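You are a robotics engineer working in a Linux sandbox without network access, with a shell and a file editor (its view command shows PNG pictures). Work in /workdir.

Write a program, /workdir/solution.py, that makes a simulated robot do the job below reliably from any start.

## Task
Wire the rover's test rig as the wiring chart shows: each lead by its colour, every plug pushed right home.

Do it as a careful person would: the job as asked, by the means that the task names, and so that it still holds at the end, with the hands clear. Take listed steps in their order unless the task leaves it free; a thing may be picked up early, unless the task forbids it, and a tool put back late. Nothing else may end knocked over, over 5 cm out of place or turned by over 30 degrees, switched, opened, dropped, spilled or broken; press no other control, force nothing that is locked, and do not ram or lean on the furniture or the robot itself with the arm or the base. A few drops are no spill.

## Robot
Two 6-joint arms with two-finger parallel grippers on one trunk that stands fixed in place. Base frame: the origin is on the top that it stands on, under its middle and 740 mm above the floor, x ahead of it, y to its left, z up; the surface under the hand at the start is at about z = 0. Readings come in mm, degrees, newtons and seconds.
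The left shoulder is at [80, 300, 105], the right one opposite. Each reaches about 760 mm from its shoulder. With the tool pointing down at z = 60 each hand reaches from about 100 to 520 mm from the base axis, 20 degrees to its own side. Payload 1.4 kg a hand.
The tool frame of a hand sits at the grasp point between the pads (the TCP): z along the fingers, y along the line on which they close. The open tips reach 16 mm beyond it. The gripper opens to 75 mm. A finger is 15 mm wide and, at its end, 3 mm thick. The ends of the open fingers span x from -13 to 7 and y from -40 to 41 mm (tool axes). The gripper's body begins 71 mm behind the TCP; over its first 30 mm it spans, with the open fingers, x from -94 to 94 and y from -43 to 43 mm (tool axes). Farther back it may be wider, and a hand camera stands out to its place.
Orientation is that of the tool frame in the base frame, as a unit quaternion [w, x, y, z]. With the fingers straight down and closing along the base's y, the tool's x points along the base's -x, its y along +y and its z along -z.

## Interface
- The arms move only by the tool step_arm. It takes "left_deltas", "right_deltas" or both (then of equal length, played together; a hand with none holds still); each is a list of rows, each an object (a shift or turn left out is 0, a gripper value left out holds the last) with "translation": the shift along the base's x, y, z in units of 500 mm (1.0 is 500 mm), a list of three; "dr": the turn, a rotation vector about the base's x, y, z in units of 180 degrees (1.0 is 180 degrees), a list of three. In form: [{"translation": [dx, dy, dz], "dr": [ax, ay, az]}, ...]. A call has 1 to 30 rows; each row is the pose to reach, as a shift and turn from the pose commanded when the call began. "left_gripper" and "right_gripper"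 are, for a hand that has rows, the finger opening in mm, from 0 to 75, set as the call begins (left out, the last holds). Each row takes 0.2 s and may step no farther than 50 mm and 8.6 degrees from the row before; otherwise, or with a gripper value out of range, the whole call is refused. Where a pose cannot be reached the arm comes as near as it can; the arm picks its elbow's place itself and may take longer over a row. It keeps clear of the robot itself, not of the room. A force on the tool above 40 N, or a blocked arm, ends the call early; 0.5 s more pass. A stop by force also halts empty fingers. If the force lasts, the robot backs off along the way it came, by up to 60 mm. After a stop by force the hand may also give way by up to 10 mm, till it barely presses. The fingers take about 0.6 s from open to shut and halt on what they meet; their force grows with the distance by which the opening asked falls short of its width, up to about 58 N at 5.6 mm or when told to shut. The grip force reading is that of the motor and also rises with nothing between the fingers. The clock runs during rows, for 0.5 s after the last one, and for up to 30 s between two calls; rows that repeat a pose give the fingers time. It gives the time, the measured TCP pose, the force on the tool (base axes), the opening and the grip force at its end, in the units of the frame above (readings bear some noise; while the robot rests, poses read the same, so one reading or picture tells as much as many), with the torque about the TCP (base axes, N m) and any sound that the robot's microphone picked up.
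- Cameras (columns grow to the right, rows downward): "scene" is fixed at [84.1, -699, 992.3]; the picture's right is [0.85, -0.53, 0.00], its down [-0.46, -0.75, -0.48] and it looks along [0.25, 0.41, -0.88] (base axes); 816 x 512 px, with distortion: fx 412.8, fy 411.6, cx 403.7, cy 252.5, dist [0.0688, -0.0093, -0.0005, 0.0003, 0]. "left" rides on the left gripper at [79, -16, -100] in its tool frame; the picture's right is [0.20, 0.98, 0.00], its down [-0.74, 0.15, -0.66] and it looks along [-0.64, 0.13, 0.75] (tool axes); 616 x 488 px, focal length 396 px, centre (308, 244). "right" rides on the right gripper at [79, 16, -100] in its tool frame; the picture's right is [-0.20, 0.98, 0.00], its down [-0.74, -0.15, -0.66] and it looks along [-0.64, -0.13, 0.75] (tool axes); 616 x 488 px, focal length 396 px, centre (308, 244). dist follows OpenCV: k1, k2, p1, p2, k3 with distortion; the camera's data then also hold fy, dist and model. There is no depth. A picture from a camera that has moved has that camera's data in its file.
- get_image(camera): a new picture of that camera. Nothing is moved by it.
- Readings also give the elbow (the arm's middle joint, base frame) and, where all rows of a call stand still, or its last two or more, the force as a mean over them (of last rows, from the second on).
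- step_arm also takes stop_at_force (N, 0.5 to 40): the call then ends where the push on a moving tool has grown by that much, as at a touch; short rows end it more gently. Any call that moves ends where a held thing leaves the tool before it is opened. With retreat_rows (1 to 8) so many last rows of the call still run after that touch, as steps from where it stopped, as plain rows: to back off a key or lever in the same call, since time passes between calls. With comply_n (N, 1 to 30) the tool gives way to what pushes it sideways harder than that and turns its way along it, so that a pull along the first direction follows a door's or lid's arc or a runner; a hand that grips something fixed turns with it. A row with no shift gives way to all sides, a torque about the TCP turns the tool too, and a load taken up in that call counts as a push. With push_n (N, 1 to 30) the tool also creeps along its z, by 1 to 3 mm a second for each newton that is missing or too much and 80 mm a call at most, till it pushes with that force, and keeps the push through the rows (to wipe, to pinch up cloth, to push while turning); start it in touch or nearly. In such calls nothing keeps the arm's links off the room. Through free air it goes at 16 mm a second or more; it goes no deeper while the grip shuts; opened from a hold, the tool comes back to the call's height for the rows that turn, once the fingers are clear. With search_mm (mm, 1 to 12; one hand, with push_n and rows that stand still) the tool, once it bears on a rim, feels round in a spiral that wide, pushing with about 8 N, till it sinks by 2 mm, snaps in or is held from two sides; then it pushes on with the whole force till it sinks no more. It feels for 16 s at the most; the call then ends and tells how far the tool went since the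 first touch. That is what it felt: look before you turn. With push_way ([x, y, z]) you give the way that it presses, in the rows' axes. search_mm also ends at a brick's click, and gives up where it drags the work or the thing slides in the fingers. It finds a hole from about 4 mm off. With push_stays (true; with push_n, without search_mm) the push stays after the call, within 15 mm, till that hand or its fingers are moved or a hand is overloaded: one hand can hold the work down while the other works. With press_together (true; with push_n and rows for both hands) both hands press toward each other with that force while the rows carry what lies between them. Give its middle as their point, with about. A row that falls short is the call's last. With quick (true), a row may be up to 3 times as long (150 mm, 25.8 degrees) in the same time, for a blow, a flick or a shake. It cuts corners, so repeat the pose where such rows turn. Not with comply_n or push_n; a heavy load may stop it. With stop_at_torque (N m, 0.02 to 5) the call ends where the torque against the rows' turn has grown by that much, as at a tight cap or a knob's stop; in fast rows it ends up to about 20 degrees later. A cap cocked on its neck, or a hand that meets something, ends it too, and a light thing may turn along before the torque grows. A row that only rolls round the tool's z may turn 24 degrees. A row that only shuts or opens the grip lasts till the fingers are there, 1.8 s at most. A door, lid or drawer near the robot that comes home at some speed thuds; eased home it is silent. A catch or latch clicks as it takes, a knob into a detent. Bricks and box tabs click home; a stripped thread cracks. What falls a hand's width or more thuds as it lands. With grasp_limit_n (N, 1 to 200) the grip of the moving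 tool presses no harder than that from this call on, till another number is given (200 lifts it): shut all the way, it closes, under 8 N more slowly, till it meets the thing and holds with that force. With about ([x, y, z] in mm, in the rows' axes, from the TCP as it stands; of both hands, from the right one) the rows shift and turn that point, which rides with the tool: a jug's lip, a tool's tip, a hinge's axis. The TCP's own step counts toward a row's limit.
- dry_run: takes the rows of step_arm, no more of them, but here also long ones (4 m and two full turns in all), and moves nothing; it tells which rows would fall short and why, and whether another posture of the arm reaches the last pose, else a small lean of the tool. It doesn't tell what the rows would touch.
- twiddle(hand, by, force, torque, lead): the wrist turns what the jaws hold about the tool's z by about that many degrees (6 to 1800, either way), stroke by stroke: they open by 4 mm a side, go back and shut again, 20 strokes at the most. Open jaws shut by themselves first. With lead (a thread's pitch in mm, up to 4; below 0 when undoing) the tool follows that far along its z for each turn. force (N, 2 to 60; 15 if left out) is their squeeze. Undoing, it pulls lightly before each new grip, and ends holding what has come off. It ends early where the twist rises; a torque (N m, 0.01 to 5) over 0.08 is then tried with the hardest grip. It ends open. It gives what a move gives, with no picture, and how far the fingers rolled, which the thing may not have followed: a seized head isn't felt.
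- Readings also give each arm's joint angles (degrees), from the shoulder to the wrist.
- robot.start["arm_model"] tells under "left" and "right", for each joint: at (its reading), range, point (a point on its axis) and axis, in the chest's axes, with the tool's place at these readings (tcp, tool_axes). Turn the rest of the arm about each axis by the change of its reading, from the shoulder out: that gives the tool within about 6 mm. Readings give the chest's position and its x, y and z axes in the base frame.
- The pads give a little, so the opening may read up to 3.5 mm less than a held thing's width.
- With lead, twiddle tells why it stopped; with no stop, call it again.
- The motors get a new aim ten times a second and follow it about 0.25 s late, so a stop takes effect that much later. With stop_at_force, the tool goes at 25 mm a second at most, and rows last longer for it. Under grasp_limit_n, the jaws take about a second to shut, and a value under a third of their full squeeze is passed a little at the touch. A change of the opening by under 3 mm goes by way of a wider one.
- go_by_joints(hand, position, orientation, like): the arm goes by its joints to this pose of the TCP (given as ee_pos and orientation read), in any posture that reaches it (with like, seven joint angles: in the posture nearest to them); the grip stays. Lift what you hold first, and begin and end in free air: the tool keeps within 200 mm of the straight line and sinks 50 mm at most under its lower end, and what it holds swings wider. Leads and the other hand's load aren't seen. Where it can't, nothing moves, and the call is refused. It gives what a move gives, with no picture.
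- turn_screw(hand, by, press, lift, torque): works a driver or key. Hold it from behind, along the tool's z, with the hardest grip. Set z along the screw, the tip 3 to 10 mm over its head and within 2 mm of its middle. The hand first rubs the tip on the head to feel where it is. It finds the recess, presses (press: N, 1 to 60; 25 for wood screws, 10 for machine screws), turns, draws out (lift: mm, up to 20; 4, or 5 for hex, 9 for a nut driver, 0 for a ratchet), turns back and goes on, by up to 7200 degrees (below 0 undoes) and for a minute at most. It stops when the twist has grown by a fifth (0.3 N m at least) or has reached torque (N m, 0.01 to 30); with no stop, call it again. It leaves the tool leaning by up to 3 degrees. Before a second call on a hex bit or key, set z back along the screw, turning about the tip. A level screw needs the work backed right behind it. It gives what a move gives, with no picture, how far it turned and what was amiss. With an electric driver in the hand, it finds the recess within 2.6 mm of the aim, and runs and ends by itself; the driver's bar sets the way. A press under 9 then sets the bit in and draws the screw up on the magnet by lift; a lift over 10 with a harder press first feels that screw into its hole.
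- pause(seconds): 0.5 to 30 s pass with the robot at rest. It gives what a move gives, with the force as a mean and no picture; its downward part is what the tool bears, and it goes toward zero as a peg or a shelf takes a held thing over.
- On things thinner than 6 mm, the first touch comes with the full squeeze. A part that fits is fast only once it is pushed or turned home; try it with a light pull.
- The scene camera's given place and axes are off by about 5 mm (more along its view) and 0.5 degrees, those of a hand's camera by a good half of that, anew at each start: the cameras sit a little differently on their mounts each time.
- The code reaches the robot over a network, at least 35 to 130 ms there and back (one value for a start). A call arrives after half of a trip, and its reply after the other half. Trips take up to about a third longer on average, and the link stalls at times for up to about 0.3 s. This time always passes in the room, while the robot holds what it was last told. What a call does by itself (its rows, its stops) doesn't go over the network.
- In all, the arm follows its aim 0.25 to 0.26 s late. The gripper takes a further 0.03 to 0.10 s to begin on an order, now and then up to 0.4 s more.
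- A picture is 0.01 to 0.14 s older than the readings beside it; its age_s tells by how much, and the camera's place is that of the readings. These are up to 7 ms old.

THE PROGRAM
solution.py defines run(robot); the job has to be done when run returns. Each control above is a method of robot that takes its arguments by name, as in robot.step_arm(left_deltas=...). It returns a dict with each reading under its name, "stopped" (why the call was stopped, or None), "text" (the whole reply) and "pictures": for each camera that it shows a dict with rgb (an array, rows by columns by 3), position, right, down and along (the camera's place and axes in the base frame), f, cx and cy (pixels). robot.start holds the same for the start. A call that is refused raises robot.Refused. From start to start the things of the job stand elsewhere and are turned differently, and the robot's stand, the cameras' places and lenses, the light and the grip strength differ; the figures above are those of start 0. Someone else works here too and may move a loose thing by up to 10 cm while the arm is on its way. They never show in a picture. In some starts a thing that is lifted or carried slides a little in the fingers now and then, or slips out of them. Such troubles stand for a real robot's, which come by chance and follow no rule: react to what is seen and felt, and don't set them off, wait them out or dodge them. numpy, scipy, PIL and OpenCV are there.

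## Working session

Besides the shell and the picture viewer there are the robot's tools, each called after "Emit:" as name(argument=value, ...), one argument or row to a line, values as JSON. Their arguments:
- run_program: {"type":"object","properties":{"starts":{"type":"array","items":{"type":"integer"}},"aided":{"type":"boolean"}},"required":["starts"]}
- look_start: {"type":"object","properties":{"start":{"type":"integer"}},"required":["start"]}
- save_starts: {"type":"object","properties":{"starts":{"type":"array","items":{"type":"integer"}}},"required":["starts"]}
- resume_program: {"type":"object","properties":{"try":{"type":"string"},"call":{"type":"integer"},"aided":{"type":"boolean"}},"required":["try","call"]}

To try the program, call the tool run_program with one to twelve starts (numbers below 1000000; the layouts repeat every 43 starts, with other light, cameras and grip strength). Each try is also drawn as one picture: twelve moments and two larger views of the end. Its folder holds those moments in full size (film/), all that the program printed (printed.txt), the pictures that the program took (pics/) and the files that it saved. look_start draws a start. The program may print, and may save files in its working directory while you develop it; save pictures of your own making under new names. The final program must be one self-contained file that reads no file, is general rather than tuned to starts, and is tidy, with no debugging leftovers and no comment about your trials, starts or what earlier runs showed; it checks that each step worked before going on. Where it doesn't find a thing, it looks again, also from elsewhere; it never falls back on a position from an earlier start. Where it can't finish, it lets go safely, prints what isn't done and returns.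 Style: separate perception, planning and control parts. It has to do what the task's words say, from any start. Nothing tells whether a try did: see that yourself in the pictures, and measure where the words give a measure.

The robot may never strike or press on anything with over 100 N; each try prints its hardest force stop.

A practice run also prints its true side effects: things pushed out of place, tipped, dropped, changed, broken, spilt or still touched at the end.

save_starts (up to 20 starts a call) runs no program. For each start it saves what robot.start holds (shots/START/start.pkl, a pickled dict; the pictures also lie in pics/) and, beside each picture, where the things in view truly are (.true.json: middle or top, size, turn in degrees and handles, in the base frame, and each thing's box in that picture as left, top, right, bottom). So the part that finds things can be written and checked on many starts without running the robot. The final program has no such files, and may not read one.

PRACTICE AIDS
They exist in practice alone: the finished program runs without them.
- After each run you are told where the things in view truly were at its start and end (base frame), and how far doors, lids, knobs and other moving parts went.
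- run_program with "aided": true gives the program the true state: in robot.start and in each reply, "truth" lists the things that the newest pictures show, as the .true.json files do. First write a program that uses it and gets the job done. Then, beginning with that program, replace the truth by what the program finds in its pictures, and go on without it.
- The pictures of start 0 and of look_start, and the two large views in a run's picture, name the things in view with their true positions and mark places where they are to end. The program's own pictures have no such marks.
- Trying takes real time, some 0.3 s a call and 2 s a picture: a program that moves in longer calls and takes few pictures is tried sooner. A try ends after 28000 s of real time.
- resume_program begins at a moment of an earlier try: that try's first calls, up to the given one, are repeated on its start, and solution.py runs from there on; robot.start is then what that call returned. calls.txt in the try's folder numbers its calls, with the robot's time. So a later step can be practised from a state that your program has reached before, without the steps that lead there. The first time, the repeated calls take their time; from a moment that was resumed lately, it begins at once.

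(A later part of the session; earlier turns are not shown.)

Emit:
run_program(
  starts=[23,24,25,27,30,32,34,35,36,38,39,41],
  aided=true,
)

```text
start 23: the program ran to its end; ended at 1730 s after 1175 calls; force stops 0; side effects: none; picture: runs/048_start23/film.png
truly, at the start (base frame, mm): yellow patch lead middle [441.0, 164.0, 3.0]; yellow jack plug middle [288.0, 178.0, 6.0], turned -95.0 degrees; yellow jack plug middle [593.0, 152.0, 6.0], turned -95.0 degrees; red patch lead middle [468.0, -605.0, 3.0]; red jack plug middle [318.0, -572.0, 6.0], turned -103.0 degrees; red jack plug middle [617.0, -639.0, 6.0], turned -103.0 degrees; white patch lead middle [372.0, 202.0, 3.0]; white jack plug middle [522.0, 175.0, 6.0], turned -100.0 degrees; green patch lead middle [399.0, -557.0, 3.0]; green jack plug middle [248.0, -531.0, 6.0], turned -99.0 degrees; green jack plug middle [550.0, -581.0, 6.0], turned -99.0 degrees; blue patch lead middle [274.0, 151.0, 3.0]; blue jack plug middle [424.0, 125.0, 6.0], turned -100.0 degrees; test rig middle [366.0, -206.0, 22.0], turned -89.0 degrees; wiring chart middle [605.0, -189.0, 133.0], turned -93.0 degrees
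truly, at the end (base frame, mm): yellow patch lead middle [346.0, -141.0, 73.0]; yellow jack plug middle [304.0, -136.0, 51.0], turned 5.0 degrees; yellow jack plug middle [388.0, -206.0, 51.0], turned -30.0 degrees; red patch lead middle [342.0, -157.0, 90.0]; red jack plug middle [305.0, -172.0, 51.0], turned 120.0 degrees; red jack plug middle [385.0, -74.0, 51.0], turned -92.0 degrees; white patch lead middle [341.0, -270.0, 73.0]; white jack plug middle [306.0, -208.0, 51.0], turned 153.0 degrees; white jack plug middle [390.0, -272.0, 51.0], turned 3.0 degrees; green patch lead middle [346.0, -173.0, 61.0]; green jack plug middle [386.0, -140.0, 51.0], turned 69.0 degrees; green jack plug middle [307.0, -244.0, 51.0], turned -85.0 degrees; blue patch lead middle [325.0, -338.0, 82.0]; blue jack plug middle [391.0, -338.0, 51.0], turned 79.0 degrees; blue jack plug middle [308.0, -280.0, 51.0], turned -95.0 degrees; test rig middle [366.0, -206.0, 22.0], turned -89.0 degrees
[123] Trying again: the yellow plug sits badly in the fingers.
[616] Trying again: the white plug would not go into socket C.
[1174] Every lead is wired as the chart shows.

start 24: the program ran to its end; ended at 2065 s after 1360 calls; force stops 1, the hardest at 40 N; side effects: none; picture: runs/048_start24/film.png
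truly, at the start (base frame, mm): yellow patch lead middle [285.0, 238.0, 3.0]; yellow jack plug middle [132.0, 236.0, 6.0], turned -89.0 degrees; yellow jack plug middle [438.0, 241.0, 6.0], turned -89.0 degrees; red patch lead middle [436.0, -517.0, 3.0]; red jack plug middle [289.0, -477.0, 6.0], turned -105.0 degrees; red jack plug middle [584.0, -559.0, 6.0], turned -105.0 degrees; white jack plug middle [146.0, 86.0, 6.0], turned -87.0 degrees; green patch lead middle [289.0, -681.0, 3.0]; green jack plug middle [139.0, -707.0, 6.0], turned -80.0 degrees; green jack plug middle [440.0, -653.0, 6.0], turned -80.0 degrees; blue patch lead middle [363.0, 258.0, 3.0]; blue jack plug middle [210.0, 257.0, 6.0], turned -89.0 degrees; blue jack plug middle [516.0, 260.0, 6.0], turned -89.0 degrees; test rig middle [340.0, -196.0, 22.0], turned -85.0 degrees
truly, at the end (base frame, mm): yellow patch lead middle [259.0, -38.0, 63.0]; yellow jack plug middle [303.0, -61.0, 51.0], turned 103.0 degrees; white patch lead middle [229.0, -94.0, 93.0]; white jack plug middle [286.0, -124.0, 51.0], turned -118.0 degrees; green patch lead middle [271.0, -16.0, 60.0]; green jack plug middle [214.0, -74.0, 51.0], turned 62.0 degrees; green jack plug middle [320.0, 3.0, 51.0], turned -129.0 degrees; blue patch lead middle [288.0, 225.0, 3.0]; blue jack plug middle [152.0, 206.0, 6.0], turned -53.0 degrees; blue jack plug middle [409.0, 148.0, 6.0], turned -135.0 degrees; wiring chart middle [571.0, -244.0, 133.0], turned -90.0 degrees; test rig middle [282.0, -55.0, 22.0], turned -105.0 degrees
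[644] Trying again: the red plug slipped out of the fingers.
[657] Trying again: the red plug lies out of reach.
[681] Trying again: the right arm was stopped: stopped in row 17 (right hand): the arm was blocked; the commanded pose is now the measured one.
[732] Trying again: socket LEFT MOTOR is out of reach.
[843] Trying again: the fingers did not close on the blue plug alone.
[1086] Trying again: the left arm was stopped: stopped in row 4 (left hand): the force on the tool passed its limit at 40 N (the readings are from after the stop); the commanded pose is now the measured one.
[1359] Not done, since there were too many setbacks. Still to be wired: red, blue.

start 25: the program ran to its end; ended at 1572 s after 1092 calls; force stops 0; side effects: none; picture: runs/048_start25/film.png
truly, at the start (base frame, mm): yellow patch lead middle [502.0, 174.0, 3.0]; yellow jack plug middle [349.0, 174.0, 6.0], turned -90.0 degrees; red patch lead middle [269.0, -542.0, 3.0]; red jack plug middle [116.0, -546.0, 6.0], turned -89.0 degrees; red jack plug middle [422.0, -539.0, 6.0], turned -89.0 degrees; white patch lead middle [331.0, 201.0, 3.0]; white jack plug middle [483.0, 210.0, 6.0], turned -87.0 degrees; green patch lead middle [454.0, -686.0, 3.0]; green jack plug middle [302.0, -667.0, 6.0], turned -97.0 degrees; green jack plug middle [606.0, -703.0, 6.0], turned -97.0 degrees; blue patch lead middle [317.0, 281.0, 3.0]; blue jack plug middle [165.0, 268.0, 6.0], turned -85.0 degrees; blue jack plug middle [470.0, 295.0, 6.0], turned -85.0 degrees; test rig middle [321.0, -230.0, 22.0], turned -83.0 degrees; wiring chart middle [580.0, -194.0, 133.0], turned -93.0 degrees
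truly, at the end (base frame, mm): yellow patch lead middle [276.0, -223.0, 64.0]; yellow jack plug middle [334.0, -223.0, 51.0], turned 128.0 degrees; yellow jack plug middle [242.0, -166.0, 51.0], turned -61.0 degrees; red patch lead middle [281.0, -180.0, 94.0]; red jack plug middle [313.0, -93.0, 51.0], turned 98.0 degrees; red jack plug middle [247.0, -201.0, 51.0], turned -55.0 degrees; white patch lead middle [303.0, -297.0, 75.0]; white jack plug middle [345.0, -288.0, 51.0], turned 179.0 degrees; white jack plug middle [253.0, -237.0, 51.0], turned -144.0 degrees; green patch lead middle [273.0, -199.0, 71.0]; green jack plug middle [323.0, -158.0, 51.0], turned 143.0 degrees; green jack plug middle [259.0, -272.0, 51.0], turned -112.0 degrees; blue patch lead middle [284.0, -345.0, 119.0]; blue jack plug middle [356.0, -354.0, 51.0], turned 54.0 degrees; blue jack plug middle [265.0, -308.0, 51.0], turned -106.0 degrees; test rig middle [313.0, -227.0, 22.0], turned -81.0 degrees
[428] Trying again: the right arm was stopped: stopped in row 2 (right hand): the held thing left the tool; the commanded pose is now the measured one.
[711] Trying again: the red plug slipped out of the fingers.
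[1091] Every lead is wired as the chart shows.

start 27: the program ran to its end; ended at 1717 s after 1142 calls; force stops 0; side effects: none; picture: runs/048_start27/film.png
truly, at the start (base frame, mm): yellow patch lead middle [287.0, 141.0, 3.0]; yellow jack plug middle [144.0, 196.0, 6.0], turned -111.0 degrees; yellow jack plug middle [430.0, 87.0, 6.0], turned -111.0 degrees; red patch lead middle [366.0, -524.0, 3.0]; red jack plug middle [213.0, -532.0, 6.0], turned -87.0 degrees; red jack plug middle [519.0, -517.0, 6.0], turned -87.0 degrees; white patch lead middle [447.0, 176.0, 3.0]; white jack plug middle [294.0, 179.0, 6.0], turned -91.0 degrees; white jack plug middle [600.0, 174.0, 6.0], turned -91.0 degrees; green patch lead middle [473.0, -643.0, 3.0]; green jack plug middle [320.0, -653.0, 6.0], turned -86.0 degrees; green jack plug middle [625.0, -631.0, 6.0], turned -86.0 degrees; blue patch lead middle [378.0, 139.0, 3.0]; blue jack plug middle [530.0, 123.0, 6.0], turned -96.0 degrees; test rig middle [364.0, -171.0, 22.0], turned -82.0 degrees; wiring chart middle [613.0, -233.0, 133.0], turned -88.0 degrees
truly, at the end (base frame, mm): yellow patch lead middle [330.0, -118.0, 54.0]; yellow jack plug middle [384.0, -167.0, 51.0], turned 50.0 degrees; yellow jack plug middle [293.0, -107.0, 51.0], turned -76.0 degrees; red patch lead middle [331.0, -121.0, 94.0]; red jack plug middle [298.0, -143.0, 51.0], turned 144.0 degrees; red jack plug middle [365.0, -36.0, 51.0], turned -116.0 degrees; white patch lead middle [358.0, -237.0, 77.0]; white jack plug middle [303.0, -179.0, 51.0], turned 109.0 degrees; white jack plug middle [394.0, -232.0, 51.0], turned -71.0 degrees; green patch lead middle [339.0, -127.0, 77.0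]; green jack plug middle [375.0, -102.0, 51.0], turned 79.0 degrees; green jack plug middle [308.0, -214.0, 51.0], turned -76.0 degrees; blue patch lead middle [336.0, -295.0, 118.0]; blue jack plug middle [313.0, -250.0, 51.0], turned 95.0 degrees; blue jack plug middle [403.0, -298.0, 51.0], turned -175.0 degrees; test rig middle [363.0, -170.0, 22.0], turned -82.0 degrees
[701] Trying again: the red plug slipped out of the fingers.
[818] Trying again: the red plug slipped out of the fingers.
[939] Trying again: the blue plug is not where it was seen.
[1141] Every lead is wired as the chart shows.

start 30: the program ran to its end; ended at 1392 s after 928 calls; force stops 0; side effects: none; picture: runs/048_start30/film.png
truly, at the start (base frame, mm): yellow patch lead middle [378.0, 108.0, 3.0]; yellow jack plug middle [520.0, 50.0, 6.0], turned -112.0 degrees; red patch lead middle [401.0, -645.0, 3.0]; red jack plug middle [263.0, -710.0, 6.0], turned -65.0 degrees; red jack plug middle [541.0, -582.0, 6.0], turned -65.0 degrees; white patch lead middle [257.0, 134.0, 3.0]; white jack plug middle [117.0, 196.0, 6.0], turned -114.0 degrees; white jack plug middle [398.0, 73.0, 6.0], turned -114.0 degrees; green patch lead middle [346.0, -541.0, 3.0]; green jack plug middle [196.0, -568.0, 6.0], turned -80.0 degrees; green jack plug middle [497.0, -512.0, 6.0], turned -80.0 degrees; blue patch lead middle [441.0, 282.0, 3.0]; blue jack plug middle [288.0, 288.0, 6.0], turned -92.0 degrees; blue jack plug middle [594.0, 277.0, 6.0], turned -92.0 degrees; test rig middle [344.0, -224.0, 22.0], turned -93.0 degrees; wiring chart middle [611.0, -241.0, 133.0], turned -88.0 degrees
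truly, at the end (base frame, mm): yellow patch lead middle [340.0, -161.0, 66.0]; yellow jack plug middle [289.0, -149.0, 51.0], turned 0.0 degrees; yellow jack plug middle [366.0, -226.0, 51.0], turned -17.0 degrees; red patch lead middle [324.0, -172.0, 88.0]; red jack plug middle [374.0, -94.0, 51.0], turned 118.0 degrees; red jack plug middle [286.0, -185.0, 51.0], turned -68.0 degrees; white patch lead middle [323.0, -290.0, 72.0]; white jack plug middle [362.0, -291.0, 51.0], turned 123.0 degrees; white jack plug middle [284.0, -221.0, 51.0], turned -80.0 degrees; green patch lead middle [324.0, -189.0, 63.0]; green jack plug middle [370.0, -160.0, 51.0], turned 61.0 degrees; green jack plug middle [282.0, -257.0, 51.0], turned -89.0 degrees; blue patch lead middle [283.0, -333.0, 102.0]; blue jack plug middle [280.0, -293.0, 51.0], turned 85.0 degrees; blue jack plug middle [358.0, -357.0, 51.0], turned 152.0 degrees; test rig middle [344.0, -224.0, 22.0], turned -93.0 degrees
[927] Every lead is wired as the chart shows.

start 32: the program ran to its end; ended at 1587 s after 1122 calls; force stops 0; side effects: none; picture: runs/048_start32/film.png
truly, at the start (base frame, mm): yellow patch lead middle [439.0, 137.0, 3.0]; yellow jack plug middle [290.0, 103.0, 6.0], turned -77.0 degrees; yellow jack plug middle [588.0, 174.0, 6.0], turned -77.0 degrees; red patch lead middle [484.0, -633.0, 3.0]; red jack plug middle [342.0, -576.0, 6.0], turned -112.0 degrees; red jack plug middle [625.0, -692.0, 6.0], turned -112.0 degrees; white patch lead middle [372.0, 93.0, 3.0]; white jack plug middle [219.0, 95.0, 6.0], turned -91.0 degrees; white jack plug middle [525.0, 94.0, 6.0], turned -90.0 degrees; green patch lead middle [369.0, -706.0, 3.0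]; green jack plug middle [216.0, -697.0, 6.0], turned -93.0 degrees; green jack plug middle [522.0, -713.0, 6.0], turned -93.0 degrees; blue patch lead middle [352.0, 253.0, 3.0]; blue jack plug middle [199.0, 250.0, 6.0], turned -88.0 degrees; blue jack plug middle [505.0, 258.0, 6.0], turned -88.0 degrees; test rig middle [324.0, -191.0, 22.0], turned -84.0 degrees
truly, at the end (base frame, mm): yellow patch lead middle [307.0, -178.0, 53.0]; yellow jack plug middle [257.0, -125.0, 51.0], turned 96.0 degrees; yellow jack plug middle [346.0, -188.0, 51.0], turned -38.0 degrees; red patch lead middle [296.0, -134.0, 81.0]; red jack plug middle [261.0, -161.0, 51.0], turned 84.0 degrees; red jack plug middle [333.0, -57.0, 51.0], turned -94.0 degrees; white patch lead middle [322.0, -249.0, 78.0]; white jack plug middle [353.0, -254.0, 51.0], turned 120.0 degrees; white jack plug middle [265.0, -196.0, 51.0], turned -78.0 degrees; green patch lead middle [303.0, -152.0, 65.0]; green jack plug middle [340.0, -123.0, 51.0], turned 52.0 degrees; green jack plug middle [268.0, -232.0, 51.0], turned -84.0 degrees; blue patch lead middle [290.0, -309.0, 116.0]; blue jack plug middle [359.0, -320.0, 51.0], turned 0.0 degrees; blue jack plug middle [271.0, -268.0, 51.0], turned -85.0 degrees; test rig middle [324.0, -191.0, 22.0], turned -84.0 degrees
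[442] Trying again: the white plug lies out of reach.
[785] Trying again: the red plug slipped out of the fingers.
[909] Trying again: the blue plug is not where it was seen.
[1121] Every lead is wired as the chart shows.

start 34: the program ran to its end; ended at 1613 s after 1077 calls; force stops 0; side effects: none; picture: runs/048_start34/film.png
truly, at the start (base frame, mm): yellow patch lead middle [431.0, 312.0, 3.0]; yellow jack plug middle [280.0, 287.0, 6.0], turned -80.0 degrees; yellow jack plug middle [582.0, 338.0, 6.0], turned -80.0 degrees; red patch lead middle [399.0, -480.0, 3.0]; red jack plug middle [254.0, -431.0, 6.0], turned -107.0 degrees; red jack plug middle [545.0, -526.0, 6.0], turned -106.0 degrees; white patch lead middle [408.0, 255.0, 3.0]; white jack plug middle [255.0, 245.0, 6.0], turned -86.0 degrees; white jack plug middle [560.0, 266.0, 6.0], turned -86.0 degrees; green patch lead middle [248.0, -475.0, 3.0]; green jack plug middle [95.0, -474.0, 6.0], turned -92.0 degrees; green jack plug middle [399.0, -457.0, 6.0], turned -77.0 degrees; blue patch lead middle [315.0, 270.0, 3.0]; blue jack plug middle [166.0, 235.0, 6.0], turned -76.0 degrees; blue jack plug middle [464.0, 302.0, 6.0], turned -80.0 degrees; test rig middle [293.0, -171.0, 22.0], turned -90.0 degrees
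truly, at the end (base frame, mm): yellow patch lead middle [270.0, -154.0, 66.0]; yellow jack plug middle [315.0, -171.0, 51.0], turned -51.0 degrees; red patch lead middle [272.0, -100.0, 85.0]; red jack plug middle [233.0, -136.0, 51.0], turned 145.0 degrees; red jack plug middle [314.0, -39.0, 51.0], turned -80.0 degrees; white patch lead middle [277.0, -233.0, 68.0]; white jack plug middle [233.0, -172.0, 51.0], turned 85.0 degrees; white jack plug middle [315.0, -237.0, 51.0], turned -82.0 degrees; green patch lead middle [266.0, -125.0, 78.0]; green jack plug middle [315.0, -105.0, 51.0], turned 102.0 degrees; green jack plug middle [233.0, -207.0, 51.0], turned -104.0 degrees; blue patch lead middle [242.0, -279.0, 108.0]; blue jack plug middle [316.0, -303.0, 51.0], turned 120.0 degrees; blue jack plug middle [233.0, -244.0, 51.0], turned 137.0 degrees; wiring chart middle [538.0, -157.0, 133.0], turned -91.0 degrees; test rig middle [293.0, -171.0, 22.0], turned -90.0 degrees
[877] Trying again: the blue plug is not where it was seen.
[1076] Every lead is wired as the chart shows.

start 35: the program ran to its end; ended at 1833 s after 1201 calls; force stops 0; side effects: none; picture: runs/048_start35/film.png
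truly, at the start (base frame, mm): yellow patch lead middle [425.0, 143.0, 3.0]; yellow jack plug middle [274.0, 118.0, 6.0], turned -80.0 degrees; yellow jack plug middle [575.0, 169.0, 6.0], turned -80.0 degrees; red patch lead middle [520.0, -545.0, 3.0]; red jack plug middle [367.0, -557.0, 6.0], turned -86.0 degrees; red jack plug middle [673.0, -534.0, 6.0], turned -86.0 degrees; white patch lead middle [325.0, 143.0, 3.0]; white jack plug middle [172.0, 130.0, 6.0], turned -85.0 degrees; white jack plug middle [477.0, 159.0, 6.0], turned -84.0 degrees; green patch lead middle [331.0, -631.0, 3.0]; green jack plug middle [191.0, -570.0, 6.0], turned -113.0 degrees; green jack plug middle [472.0, -691.0, 6.0], turned -113.0 degrees; blue patch lead middle [404.0, 249.0, 3.0]; blue jack plug middle [255.0, 284.0, 6.0], turned -103.0 degrees; blue jack plug middle [553.0, 216.0, 6.0], turned -103.0 degrees; test rig middle [341.0, -183.0, 22.0], turned -105.0 degrees
truly, at the end (base frame, mm): yellow patch lead middle [348.0, -115.0, 68.0]; yellow jack plug middle [302.0, -98.0, 51.0], turned 76.0 degrees; yellow jack plug middle [363.0, -189.0, 51.0], turned 132.0 degrees; red patch lead middle [333.0, -124.0, 87.0]; red jack plug middle [293.0, -133.0, 51.0], turned 121.0 degrees; red jack plug middle [397.0, -62.0, 51.0], turned -116.0 degrees; white patch lead middle [310.0, -242.0, 73.0]; white jack plug middle [283.0, -168.0, 51.0], turned 66.0 degrees; white jack plug middle [345.0, -253.0, 51.0], turned -43.0 degrees; green patch lead middle [334.0, -145.0, 64.0]; green jack plug middle [380.0, -125.0, 51.0], turned 89.0 degrees; green jack plug middle [274.0, -202.0, 51.0], turned -98.0 degrees; blue patch lead middle [257.0, -282.0, 98.0]; blue jack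 plug middle [265.0, -237.0, 51.0], turned 66.0 degrees; test rig middle [341.0, -183.0, 22.0], turned -105.0 degrees; wiring chart middle [628.0, -240.0, 133.0], turned -90.0 degrees
[185] Trying again: the yellow plug slipped out of the fingers.
[231] Trying again: the yellow plug sits badly in the fingers.
[570] Trying again: the white plug is not where it was seen.
[797] Trying again: the fingers did not close on the red plug alone.
[1200] Every lead is wired as the chart shows.

start 36: the program ran to its end; ended at 1698 s after 1148 calls; force stops 0; side effects: none; picture: runs/048_start36/film.png
truly, at the start (base frame, mm): yellow patch lead middle [406.0, 236.0, 3.0]; yellow jack plug middle [254.0, 219.0, 6.0], turned -87.0 degrees; yellow jack plug middle [557.0, 233.0, 6.0], turned -103.0 degrees; red patch lead middle [242.0, -672.0, 3.0]; red jack plug middle [104.0, -737.0, 6.0], turned -65.0 degrees; red jack plug middle [381.0, -608.0, 6.0], turned -65.0 degrees; white patch lead middle [267.0, 89.0, 3.0]; white jack plug middle [117.0, 119.0, 6.0], turned -101.0 degrees; white jack plug middle [418.0, 60.0, 6.0], turned -101.0 degrees; green patch lead middle [312.0, -538.0, 3.0]; green jack plug middle [159.0, -548.0, 6.0], turned -86.0 degrees; green jack plug middle [464.0, -526.0, 6.0], turned -86.0 degrees; blue patch lead middle [409.0, 215.0, 4.0]; blue jack plug middle [280.0, 295.0, 6.0], turned -125.0 degrees; blue jack plug middle [553.0, 176.0, 6.0], turned -92.0 degrees; wiring chart middle [542.0, -199.0, 133.0], turned -86.0 degrees
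truly, at the end (base frame, mm): yellow patch lead middle [262.0, -174.0, 57.0]; yellow jack plug middle [211.0, -121.0, 51.0], turned 126.0 degrees; yellow jack plug middle [277.0, -207.0, 51.0], turned -91.0 degrees; red patch lead middle [247.0, -154.0, 89.0]; red jack plug middle [303.0, -78.0, 51.0], turned 101.0 degrees; red jack plug middle [204.0, -156.0, 51.0], turned -97.0 degrees; white patch lead middle [220.0, -254.0, 62.0]; white jack plug middle [197.0, -191.0, 51.0], turned -92.0 degrees; green patch lead middle [217.0, -192.0, 82.0]; green jack plug middle [290.0, -143.0, 51.0], turned 73.0 degrees; green jack plug middle [189.0, -227.0, 51.0], turned -113.0 degrees; blue patch lead middle [211.0, -276.0, 71.0]; blue jack plug middle [182.0, -262.0, 51.0], turned 84.0 degrees; blue jack plug middle [251.0, -337.0, 51.0], turned -109.0 degrees; wiring chart middle [542.0, -199.0, 133.0], turned -86.0 degrees; test rig middle [255.0, -203.0, 22.0], turned -101.0 degrees
[852] Trying again: the right arm was stopped: stopped in row 1 (right hand): the held thing left the tool; the commanded pose is now the measured one.
[948] Trying again: the blue plug is not where it was seen.
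[1147] Every lead is wired as the chart shows.

start 38: the program ran to its end; ended at 2553 s after 1596 calls; force stops 0; side effects: none; picture: runs/048_start38/film.png
truly, at the start (base frame, mm): yellow patch lead middle [168.0, 162.0, 3.0]; yellow jack plug middle [15.0, 158.0, 6.0], turned -88.0 degrees; yellow jack plug middle [321.0, 168.0, 6.0], turned -88.0 degrees; red patch lead middle [344.0, -548.0, 5.0]; red jack plug middle [240.0, -642.0, 6.0], turned -26.0 degrees; red jack plug middle [488.0, -537.0, 6.0], turned -99.0 degrees; white patch lead middle [325.0, 304.0, 3.0]; white jack plug middle [182.0, 359.0, 6.0], turned -111.0 degrees; white jack plug middle [468.0, 250.0, 6.0], turned -111.0 degrees; green patch lead middle [242.0, -521.0, 3.0]; green jack plug middle [91.0, -501.0, 6.0], turned -96.0 degrees; green jack plug middle [395.0, -536.0, 6.0], turned -93.0 degrees; blue patch lead middle [272.0, 262.0, 4.0]; blue jack plug middle [132.0, 200.0, 6.0], turned -67.0 degrees; blue jack plug middle [412.0, 323.0, 6.0], turned -70.0 degrees; wiring chart middle [489.0, -163.0, 133.0], turned -89.0 degrees
truly, at the end (base frame, mm): yellow patch lead middle [240.0, -149.0, 65.0]; yellow jack plug middle [273.0, -164.0, 51.0], turned -150.0 degrees; yellow jack plug middle [185.0, -100.0, 51.0], turned -64.0 degrees; red patch lead middle [227.0, -109.0, 85.0]; red jack plug middle [260.0, -32.0, 51.0], turned 124.0 degrees; red jack plug middle [188.0, -136.0, 51.0], turned -8.0 degrees; white patch lead middle [228.0, -171.0, 72.0]; white jack plug middle [192.0, -172.0, 51.0], turned 56.0 degrees; white jack plug middle [280.0, -229.0, 51.0], turned -95.0 degrees; green patch lead middle [220.0, -134.0, 65.0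]; green jack plug middle [267.0, -98.0, 51.0], turned 87.0 degrees; green jack plug middle [195.0, -208.0, 51.0], turned -81.0 degrees; blue patch lead middle [186.0, -386.0, 4.0]; blue jack plug middle [159.0, -398.0, 6.0], turned 2.0 degrees; blue jack plug middle [90.0, -363.0, 6.0], turned -72.0 degrees; wiring chart middle [493.0, -161.0, 133.0], turned -90.0 degrees
[227] Trying again: the yellow plug sits badly in the fingers.
[730] Trying again: the red plug is not where it was seen.
[897] Trying again: the blue plug is not where it was seen.
[1108] Trying again: the blue plug would not go into socket E.
[1142] Trying again: the blue plug is not where it was seen.
[1171] Trying again: the blue plug is not where it was seen.
[1198] Trying again: the blue plug is not where it was seen.
[1256] Trying again: the blue lead was not found.
[1312] Trying again: the blue lead was not found.
[1366] Trying again: the blue lead was not found.
[1420] Trying again: the blue lead was not found.
[1474] Trying again: the blue lead was not found.
[1528] Trying again: the blue lead was not found.
[1582] Trying again: the blue lead was not found.
[1595] Not done, since there were too many setbacks. Still to be wired: blue.

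start 39: the program ran to its end; ended at 1410 s after 1001 calls; force stops 0; side effects: none; picture: runs/048_start39/film.png
truly, at the start (base frame, mm): yellow patch lead middle [275.0, 140.0, 3.0]; yellow jack plug middle [124.0, 166.0, 6.0], turned -100.0 degrees; red patch lead middle [388.0, -563.0, 3.0]; red jack plug middle [236.0, -582.0, 6.0], turned -83.0 degrees; red jack plug middle [540.0, -544.0, 6.0], turned -83.0 degrees; white patch lead middle [501.0, 151.0, 3.0]; white jack plug middle [349.0, 138.0, 6.0], turned -85.0 degrees; white jack plug middle [654.0, 164.0, 6.0], turned -85.0 degrees; green patch lead middle [481.0, -647.0, 3.0]; green jack plug middle [328.0, -659.0, 6.0], turned -85.0 degrees; green jack plug middle [633.0, -632.0, 6.0], turned -85.0 degrees; blue patch lead middle [362.0, 211.0, 3.0]; blue jack plug middle [212.0, 242.0, 6.0], turned -101.0 degrees; blue jack plug middle [512.0, 182.0, 6.0], turned -101.0 degrees; test rig middle [355.0, -195.0, 22.0], turned -79.0 degrees; wiring chart middle [596.0, -218.0, 133.0], turned -90.0 degrees
truly, at the end (base frame, mm): yellow patch lead middle [336.0, -190.0, 62.0]; yellow jack plug middle [377.0, -191.0, 51.0], turned 93.0 degrees; yellow jack plug middle [283.0, -135.0, 51.0], turned -69.0 degrees; red patch lead middle [322.0, -142.0, 79.0]; red jack plug middle [290.0, -170.0, 51.0], turned 89.0 degrees; white patch lead middle [338.0, -247.0, 82.0]; white jack plug middle [296.0, -206.0, 51.0], turned 92.0 degrees; white jack plug middle [389.0, -255.0, 51.0], turned -70.0 degrees; green patch lead middle [332.0, -160.0, 70.0]; green jack plug middle [365.0, -126.0, 51.0], turned 107.0 degrees; green jack plug middle [303.0, -241.0, 51.0],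 turned -92.0 degrees; blue patch lead middle [345.0, -321.0, 68.0]; blue jack plug middle [401.0, -320.0, 51.0], turned 71.0 degrees; blue jack plug middle [309.0, -276.0, 51.0], turned -92.0 degrees; test rig middle [355.0, -195.0, 22.0], turned -79.0 degrees; wiring chart middle [596.0, -218.0, 133.0], turned -90.0 degrees
[1000] Every lead is wired as the chart shows.

start 41: the program ran to its end; ended at 1537 s after 1099 calls; force stops 1, the hardest at 40 N; side effects: none; picture: runs/048_start41/film.png
truly, at the start (base frame, mm): yellow patch lead middle [293.0, 161.0, 3.0]; yellow jack plug middle [154.0, 224.0, 6.0], turned -110.0 degrees; yellow jack plug middle [431.0, 95.0, 6.0], turned -115.0 degrees; red patch lead middle [396.0, -573.0, 3.0]; red jack plug middle [247.0, -542.0, 6.0], turned -102.0 degrees; red jack plug middle [546.0, -605.0, 6.0], turned -102.0 degrees; white patch lead middle [270.0, 198.0, 4.0]; white jack plug middle [122.0, 162.0, 6.0], turned -82.0 degrees; white jack plug middle [411.0, 255.0, 6.0], turned -66.0 degrees; green patch lead middle [289.0, -664.0, 3.0]; green jack plug middle [143.0, -618.0, 6.0], turned -107.0 degrees; green jack plug middle [435.0, -709.0, 6.0], turned -107.0 degrees; blue patch lead middle [434.0, 195.0, 3.0]; blue jack plug middle [292.0, 138.0, 6.0], turned -69.0 degrees; blue jack plug middle [575.0, 254.0, 6.0], turned -68.0 degrees; test rig middle [332.0, -181.0, 22.0], turned -85.0 degrees
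truly, at the end (base frame, mm): yellow patch lead middle [304.0, -174.0, 66.0]; yellow jack plug middle [354.0, -179.0, 51.0], turned 101.0 degrees; yellow jack plug middle [266.0, -115.0, 51.0], turned -94.0 degrees; red patch lead middle [300.0, -125.0, 82.0]; red jack plug middle [269.0, -151.0, 51.0], turned 67.0 degrees; red jack plug middle [342.0, -48.0, 51.0], turned -102.0 degrees; white patch lead middle [321.0, -245.0, 65.0]; white jack plug middle [360.0, -245.0, 51.0], turned 122.0 degrees; white jack plug middle [272.0, -187.0, 51.0], turned -94.0 degrees; green patch lead middle [311.0, -154.0, 60.0]; green jack plug middle [348.0, -113.0, 51.0], turned 67.0 degrees; green jack plug middle [276.0, -222.0, 51.0], turned -176.0 degrees; blue patch lead middle [305.0, -296.0, 122.0]; blue jack plug middle [279.0, -258.0, 51.0], turned 158.0 degrees; blue jack plug middle [366.0, -310.0, 51.0], turned 126.0 degrees; test rig middle [332.0, -181.0, 22.0], turned -85.0 degrees
[1098] Every lead is wired as the chart shows.
```

```bash
cd /workdir; grep -v -E "press|aim " runs/048_start24/log.txt | awk -F'[][]' '$2>=560' | cut -c1-175 | head -120
```

```text
[573]    sits True slant 1.5 s 14.3 x 7.3 y 0.3 sc 0.93
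[575]     approach slant 1.0 s 13.0 x 8.2 y 0.6 sc 0.89 turn -0
[605]    ! heard: snap
[607]     PUSH True red LEFT MOTOR slant 1.4 s 14.2 x 7.5 y 0.4 sc 0.88 t858 w2195 c48
[610]     gap LEFT MOTOR red 0.5 true y0.0 y0.0 r0.0 w0.0 g0.0 g0.0
[614] search [red[245. 122.   5.] rig[-324.   -3.] y92 d-4 s0.99]
[614] search [red[245. 122.   5.] rig[-324.   -3.] y92 d-4 s0.99]
[614] > pick right red[245. 122.   5.] rig[-324.   -3.] y92 d-4 s0.99 G(right t34 away)
[626]   < pick [red[246. 122.   6.] rig[-325.   -1.] y91 d-0 s0.87 G(right t28 away)] 1s
[626]   swivel S([-135.  -41.    0.] y5 a-62 t35)
[642]    ! stopped stopped in row 4 (right hand): the held thing left the tool; the commanded pose is now the measured one
[644]    grip 0.0 27.3 at [227.1 -67.1  30.3]
[644] ** Trying again: the red plug slipped out of the fingers. t912 w2289 c50
[649] rig [ 278.3 -200.9    0. ] -85
[654] search [red[184. -53.  13.] rig[-156.  -80.] y-104 d23 s0.83]
[654] search [red[184. -53.  13.] rig[-156.  -80.] y-104 d23 s0.83]
[654] > rearrange red[184. -53.  13.] rig[-156.  -80.] y-104 d23 s0.83 5
[654] > pick right red[184. -53.  13.] rig[-156.  -80.] y-104 d23 s0.83 G(right t7 toward)
[657]   SETBACK in pick the red plug lies out of reach
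[657]   SETBACK in rearrange the red plug lies out of reach
[657] ** Trying again: the red plug lies out of reach. t933 w2318 c52
[657] search [red[183. -67.   8.] rig[-142.  -82.] y50 d7 s0.99]
[657] search [red[183. -67.   8.] rig[-142.  -82.] y50 d7 s0.99]
[657] > lay_out_anew red 5
[657] > unplug right red 5
[679]    rig stands True
[679]   < unplug red[ 1.  0. 10.] rig[-226. -258.] y0 d-78 s1.00 1s
[679] > lay_out right L(LEFT MOTOR end [-276.  -59.] land [-359.  -75.]) 255
[680]    ! stopped stopped in row 17 (right hand): the arm was blocked; the commanded pose is now the measured one
[681]   SETBACK in lay_out the right arm was stopped: stopped in row 17 (right hand): the arm was blocked; the commanded pose is now the measured one
[681]   SETBACK in lay_out_anew the right arm was stopped: stopped in row 17 (right hand): the arm was blocked; the commanded pose is now the measured one
[681] ** Trying again: the right arm was stopped: stopped in row 17 (right hand): the arm was blocked; the commanded pose is now the measured one. t967 w2442 c53
[683] > put_down right L(LEFT MOTOR end [-276.  -59.] land [-359.  -75.])
[684]    ! heard: pop, thud
[689]    (not registered)
[691] rig [221.3 -38.9   0. ] -105
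[694] search [red[174.  67.   4.] rig[-89. -73.] y-3 d0 s0.95]
[694] > pick right red[174.  67.   4.] rig[-89. -73.] y-3 d0 s0.95 G(right t28 away)
[705]   < pick [red[174.  69.   5.] rig[-91. -75.] y-3 d-0 s0.79 G(right t28 away)] 3s
[705] > lay_out right L(LEFT MOTOR end [-266.  230.] land [-290.  307.]) 335
[708]   swivel S([-135.  -41.    0.] y-15 a-62 t35)
[732]    sits True slant 7.2 s 11.3 x 8.4 y 0.4 sc 0.87
[732] ** Trying again: socket LEFT MOTOR is out of reach. t1070 w2683 c74
[734] > put_down right L(LEFT MOTOR end [-266.  231.] land [-291.  307.])
[739] rig [221.7 -38.8   0. ] -105
[742] search [red[137. 113.   5.] rig[-124. -121.] y58 d-0 s0.96 red[291. 146.   1.] rig[-196.   19.] y-82 d0 s0.61]
[742] > pick left red[137. 113.   5.] rig[-124. -121.] y58 d-0 s0.96 G(left t7 toward)
[755]   < pick [red[137. 113.   3.] rig[-123. -121.] y59 d-1 s0.77 G(left t0 toward)] 2s
[755] > lay_down left red[137. 113.   3.] rig[-123. -121.] y59 d-1 s0.77 G(left t0 toward) red[272. 186.   6.] rig[-230.  -10.] y80 d-0 s0.00
[760] search [red[272. 186.   6.] rig[-230.  -10.] y80 d-0 s0.00 red[291. 146.   1.] rig[-196.   18.] y-82 d0 s0.61]
[760] > pick left red[272. 186.   6.] rig[-230.  -10.] y80 d-0 s0.00 G(left t7 away)
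[773]   < pick [red[285. 153.   7.] rig[-201.   11.] y88 d5 s0.76 G(left t-18 away)] 1s
[773] > lay_down left red[285. 153.   7.] rig[-201.   11.] y88 d5 s0.76 G(left t-18 away) red[272. 186.   6.] rig[-230.  -10.] y80 d-0 s0.00
[778] search [red[272. 186.   6.] rig[-230.  -10.] y80 d-0 s0.00 red[291. 146.   1.] rig[-196.   18.] y-82 d0 s0.61]
[778] > pick left red[272. 186.   6.] rig[-230.  -10.] y80 d-0 s0.00 G(left t7 away)
[791]   < pick [red[283. 181.   5.] rig[-227.    2.] y86 d6 s0.83 G(left t0 away)] 1s
[791] > lay_down left red[283. 181.   5.] rig[-227.    2.] y86 d6 s0.83 G(left t0 away) red[272. 186.   6.] rig[-230.  -10.] y80 d-0 s0.00
[796] search [blue[221. 270.   3.] rig[-297.  -81.] y-179 d-0 s0.91 blue[511. 263.   1.] rig[-367.  200.] y1 d1 s0.82]
[796] > pick left blue[221. 270.   3.] rig[-297.  -81.] y-179 d-0 s0.91 G(left t-9 toward)
[809]   < pick [blue[213. 260.   4.] rig[-285.  -86.] y-179 d0 s0.95 G(left t-9 toward)] 1s
[809] > lay_down left blue[213. 260.   4.] rig[-285.  -86.] y-179 d0 s0.95 G(left t-9 toward) blue[185. 210.   6.] rig[-230. -100.] y-160 d-0 s0.00
[814] search [blue[185. 210.   6.] rig[-230. -100.] y-160 d-0 s0.00 blue[511. 263.   1.] rig[-367.  200.] y1 d1 s0.82]
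[814] > pick left blue[185. 210.   6.] rig[-230. -100.] y-160 d-0 s0.00 G(left t7 toward)
[828]   < pick [blue[193. 206.   8.] rig[-228.  -92.] y-159 d3 s0.93 G(left t7 toward)] 1s
[828] > lay_down left blue[193. 206.   8.] rig[-228.  -92.] y-159 d3 s0.93 G(left t7 toward) blue[272. 186.   6.] rig[-230.  -10.] y-160 d-0 s0.00
[833] search [blue[272. 186.   6.] rig[-230.  -10.] y-160 d-0 s0.00 blue[511. 263.   1.] rig[-367.  200.] y1 d1 s0.82]
[833] > pick left blue[272. 186.   6.] rig[-230.  -10.] y-160 d-0 s0.00 G(left t7 toward)
[843]    grip 0.0 39.6 at [286.6 173.4  16.7]
[843]   SETBACK in pick the fingers did not close on the blue plug alone
[843] ** Trying again: the fingers did not close on the blue plug alone. t1253 w2972 c100
[849] rig [221.  -38.6   0. ] -105
[854] search [blue[278. 175.   3.] rig[-221.   -1.] y-139 d-0 s0.92 blue[552. 264.   3.] rig[-379.  241.] y6 d0 s0.87]
[854] > pick left blue[278. 175.   3.] rig[-221.   -1.] y-139 d-0 s0.92 G(left t7 toward)
[868]   < pick [blue[277. 177.   7.] rig[-223.   -3.] y-139 d0 s0.95 G(left t7 toward)] 1s
[868] > lay_down left blue[277. 177.   7.] rig[-223.   -3.] y-139 d0 s0.95 G(left t7 toward) blue[228. 198.   6.] rig[-230.  -55.] y-120 d-0 s0.00
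[873] search [blue[228. 198.   6.] rig[-230.  -55.] y-120 d-0 s0.00 blue[552. 264.   3.] rig[-379.  240.] y6 d0 s0.87]
[873] > pick left blue[228. 198.   6.] rig[-230.  -55.] y-120 d-0 s0.00 G(left t7 toward)
[886]   < pick [blue[225. 192.   7.] rig[-224.  -57.] y-133 d1 s0.96 G(left t7 toward)] 1s
[886] > lay_down left blue[225. 192.   7.] rig[-224.  -57.] y-133 d1 s0.96 G(left t7 toward) blue[228. 198.   6.] rig[-230.  -55.] y-160 d-0 s0.00
[891] search [blue[228. 198.   6.] rig[-230.  -55.] y-160 d-0 s0.00 blue[552. 264.   3.] rig[-379.  241.] y6 d0 s0.87]
[891] > pick left blue[228. 198.   6.] rig[-230.  -55.] y-160 d-0 s0.00 G(left t7 toward)
[906]   < pick [blue[232. 190.  11.] rig[-223.  -49.] y-159 d4 s0.93 G(left t7 toward)] 1s
[906] > lay_down left blue[232. 190.  11.] rig[-223.  -49.] y-159 d4 s0.93 G(left t7 toward) blue[185. 210.   6.] rig[-230. -100.] y180 d-0 s0.00
[911] search [blue[185. 210.   6.] rig[-230. -100.] y180 d-0 s0.00 blue[474. 253.   3.] rig[-347.  167.] y8 d1 s0.00]
[911] > pick left blue[185. 210.   6.] rig[-230. -100.] y180 d-0 s0.00 G(left t7 toward)
[925]   < pick [blue[188. 204.   8.] rig[-225.  -96.] y-178 d2 s0.91 G(left t7 toward)] 1s
[925] > lay_down left blue[188. 204.   8.] rig[-225.  -96.] y-178 d2 s0.91 G(left t7 toward) blue[141. 221.   6.] rig[-230. -145.] y180 d-0 s0.00
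[930] search [blue[141. 221.   6.] rig[-230. -145.] y180 d-0 s0.00 blue[432. 249.   4.] rig[-333.  128.] y5 d0 s0.00]
[930] > pick left blue[141. 221.   6.] rig[-230. -145.] y180 d-0 s0.00 G(left t7 toward)
[944]   < pick [blue[147. 217.   8.] rig[-228. -138.] y-178 d0 s0.91 G(left t7 toward)] 1s
[944] > lay_down left blue[147. 217.   8.] rig[-228. -138.] y-178 d0 s0.91 G(left t7 toward) blue[141. 221.   6.] rig[-230. -145.] y-160 d-0 s0.00
[949] search [red[272. 186.   6.] rig[-230.  -10.] y80 d-0 s0.00 red[291. 146.   1.] rig[-196.   19.] y-82 d0 s0.61]
[949] > pick left red[272. 186.   6.] rig[-230.  -10.] y80 d-0 s0.00 G(left t14 away)
[962]   < pick [red[304. 147.   9.] rig[-201.   32.] y78 d5 s0.60 G(left t7 away)] 1s
[962] > lay_down left red[304. 147.   9.] rig[-201.   32.] y78 d5 s0.60 G(left t7 away) red[272. 186.   6.] rig[-230.  -10.] y80 d-0 s0.00
[967] search [red[272. 186.   6.] rig[-230.  -10.] y80 d-0 s0.00 red[291. 146.   1.] rig[-196.   19.] y-82 d0 s0.61]
[967] > pick left red[272. 186.   6.] rig[-230.  -10.] y80 d-0 s0.00 G(left t7 away)
[980]   < pick [red[285. 179.   6.] rig[-227.    5.] y77 d6 s0.93 G(left t0 away)] 1s
[980] > lay_down left red[285. 179.   6.] rig[-227.    5.] y77 d6 s0.93 G(left t0 away) red[272. 186.   6.] rig[-230.  -10.] y80 d-0 s0.00
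[985] search [red[272. 186.   6.] rig[-230.  -10.] y80 d-0 s0.00 red[291. 146.   1.] rig[-196.   19.] y-82 d0 s0.61]
[985] > pick left red[272. 186.   6.] rig[-230.  -10.] y80 d-0 s0.00 G(left t7 toward)
[999]   < pick [red[284. 172.   7.] rig[-220.    6.] y78 d2 s0.75 G(left t7 toward)] 1s
[999] > lay_down left red[284. 172.   7.] rig[-220.    6.] y78 d2 s0.75 G(left t7 toward) red[272. 186.   6.] rig[-230.  -10.] y80 d-0 s0.00
[1004] search [red[272. 186.   6.] rig[-230.  -10.] y80 d-0 s0.00 red[291. 146.   1.] rig[-196.   19.] y-82 d0 s0.61]
[1004] > pick left red[272. 186.   6.] rig[-230.  -10.] y80 d-0 s0.00 G(left t7 away)
[1016]   < pick [red[288. 186.   7.] rig[-234.    6.] y77 d3 s0.92 G(left t7 away)] 1s
[1016] > lay_down left red[288. 186.   7.] rig[-234.    6.] y77 d3 s0.92 G(left t7 away) red[271. 186.   6.] rig[-230.  -10.] y80 d-0 s0.00
[1021] search [red[271. 186.   6.] rig[-230.  -10.] y80 d-0 s0.00 red[291. 146.   1.] rig[-196.   19.] y-82 d0 s0.61]
[1021] > pick left red[271. 186.   6.] rig[-230.  -10.] y80 d-0 s0.00 G(left t7 away)
[1034]   < pick [red[287. 180.   7.] rig[-228.    7.] y76 d5 s0.92 G(left t7 away)] 1s
[1034] > lay_down left red[287. 180.   7.] rig[-228.    7.] y76 d5 s0.92 G(left t7 away) red[271. 186.   6.] rig[-230.  -10.] y80 d-0 s0.00
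[1039] search [red[271. 186.   6.] rig[-230.  -10.] y80 d-0 s0.00 red[291. 146.   1.] rig[-196.   19.] y-82 d0 s0.61]
[1039] > pick left red[271. 186.   6.] rig[-230.  -10.] y80 d-0 s0.00 G(left t7 toward)
[1053]   < pick [red[286. 175.   8.] rig[-223.    7.] y76 d2 s0.91 G(left t7 toward)] 1s
[1053] > lay_down left red[286. 175.   8.] rig[-223.    7.] y76 d2 s0.91 G(left t7 toward) red[271. 186.   6.] rig[-230.  -10.] y80 d-0 s0.00
[1058] search [red[271. 186.   6.] rig[-230.  -10.] y80 d-0 s0.00 red[291. 146.   1.] rig[-196.   19.] y-82 d0 s0.61]
[1058] > pick left red[271. 186.   6.] rig[-230.  -10.] y80 d-0 s0.00 G(left t7 away)
[1071]   < pick [red[282. 186.   6.] rig[-232.    0.] y79 d4 s0.92 G(left t7 away)] 1s
[1071] > lay_down left red[282. 186.   6.] rig[-232.    0.] y79 d4 s0.92 G(left t7 away) red[272. 186.   6.] rig[-230.  -10.] y80 d-0 s0.00
[1076] search [red[272. 186.   6.] rig[-230.  -10.] y80 d-0 s0.00 red[291. 146.   1.] rig[-196.   19.] y-82 d0 s0.61]
```

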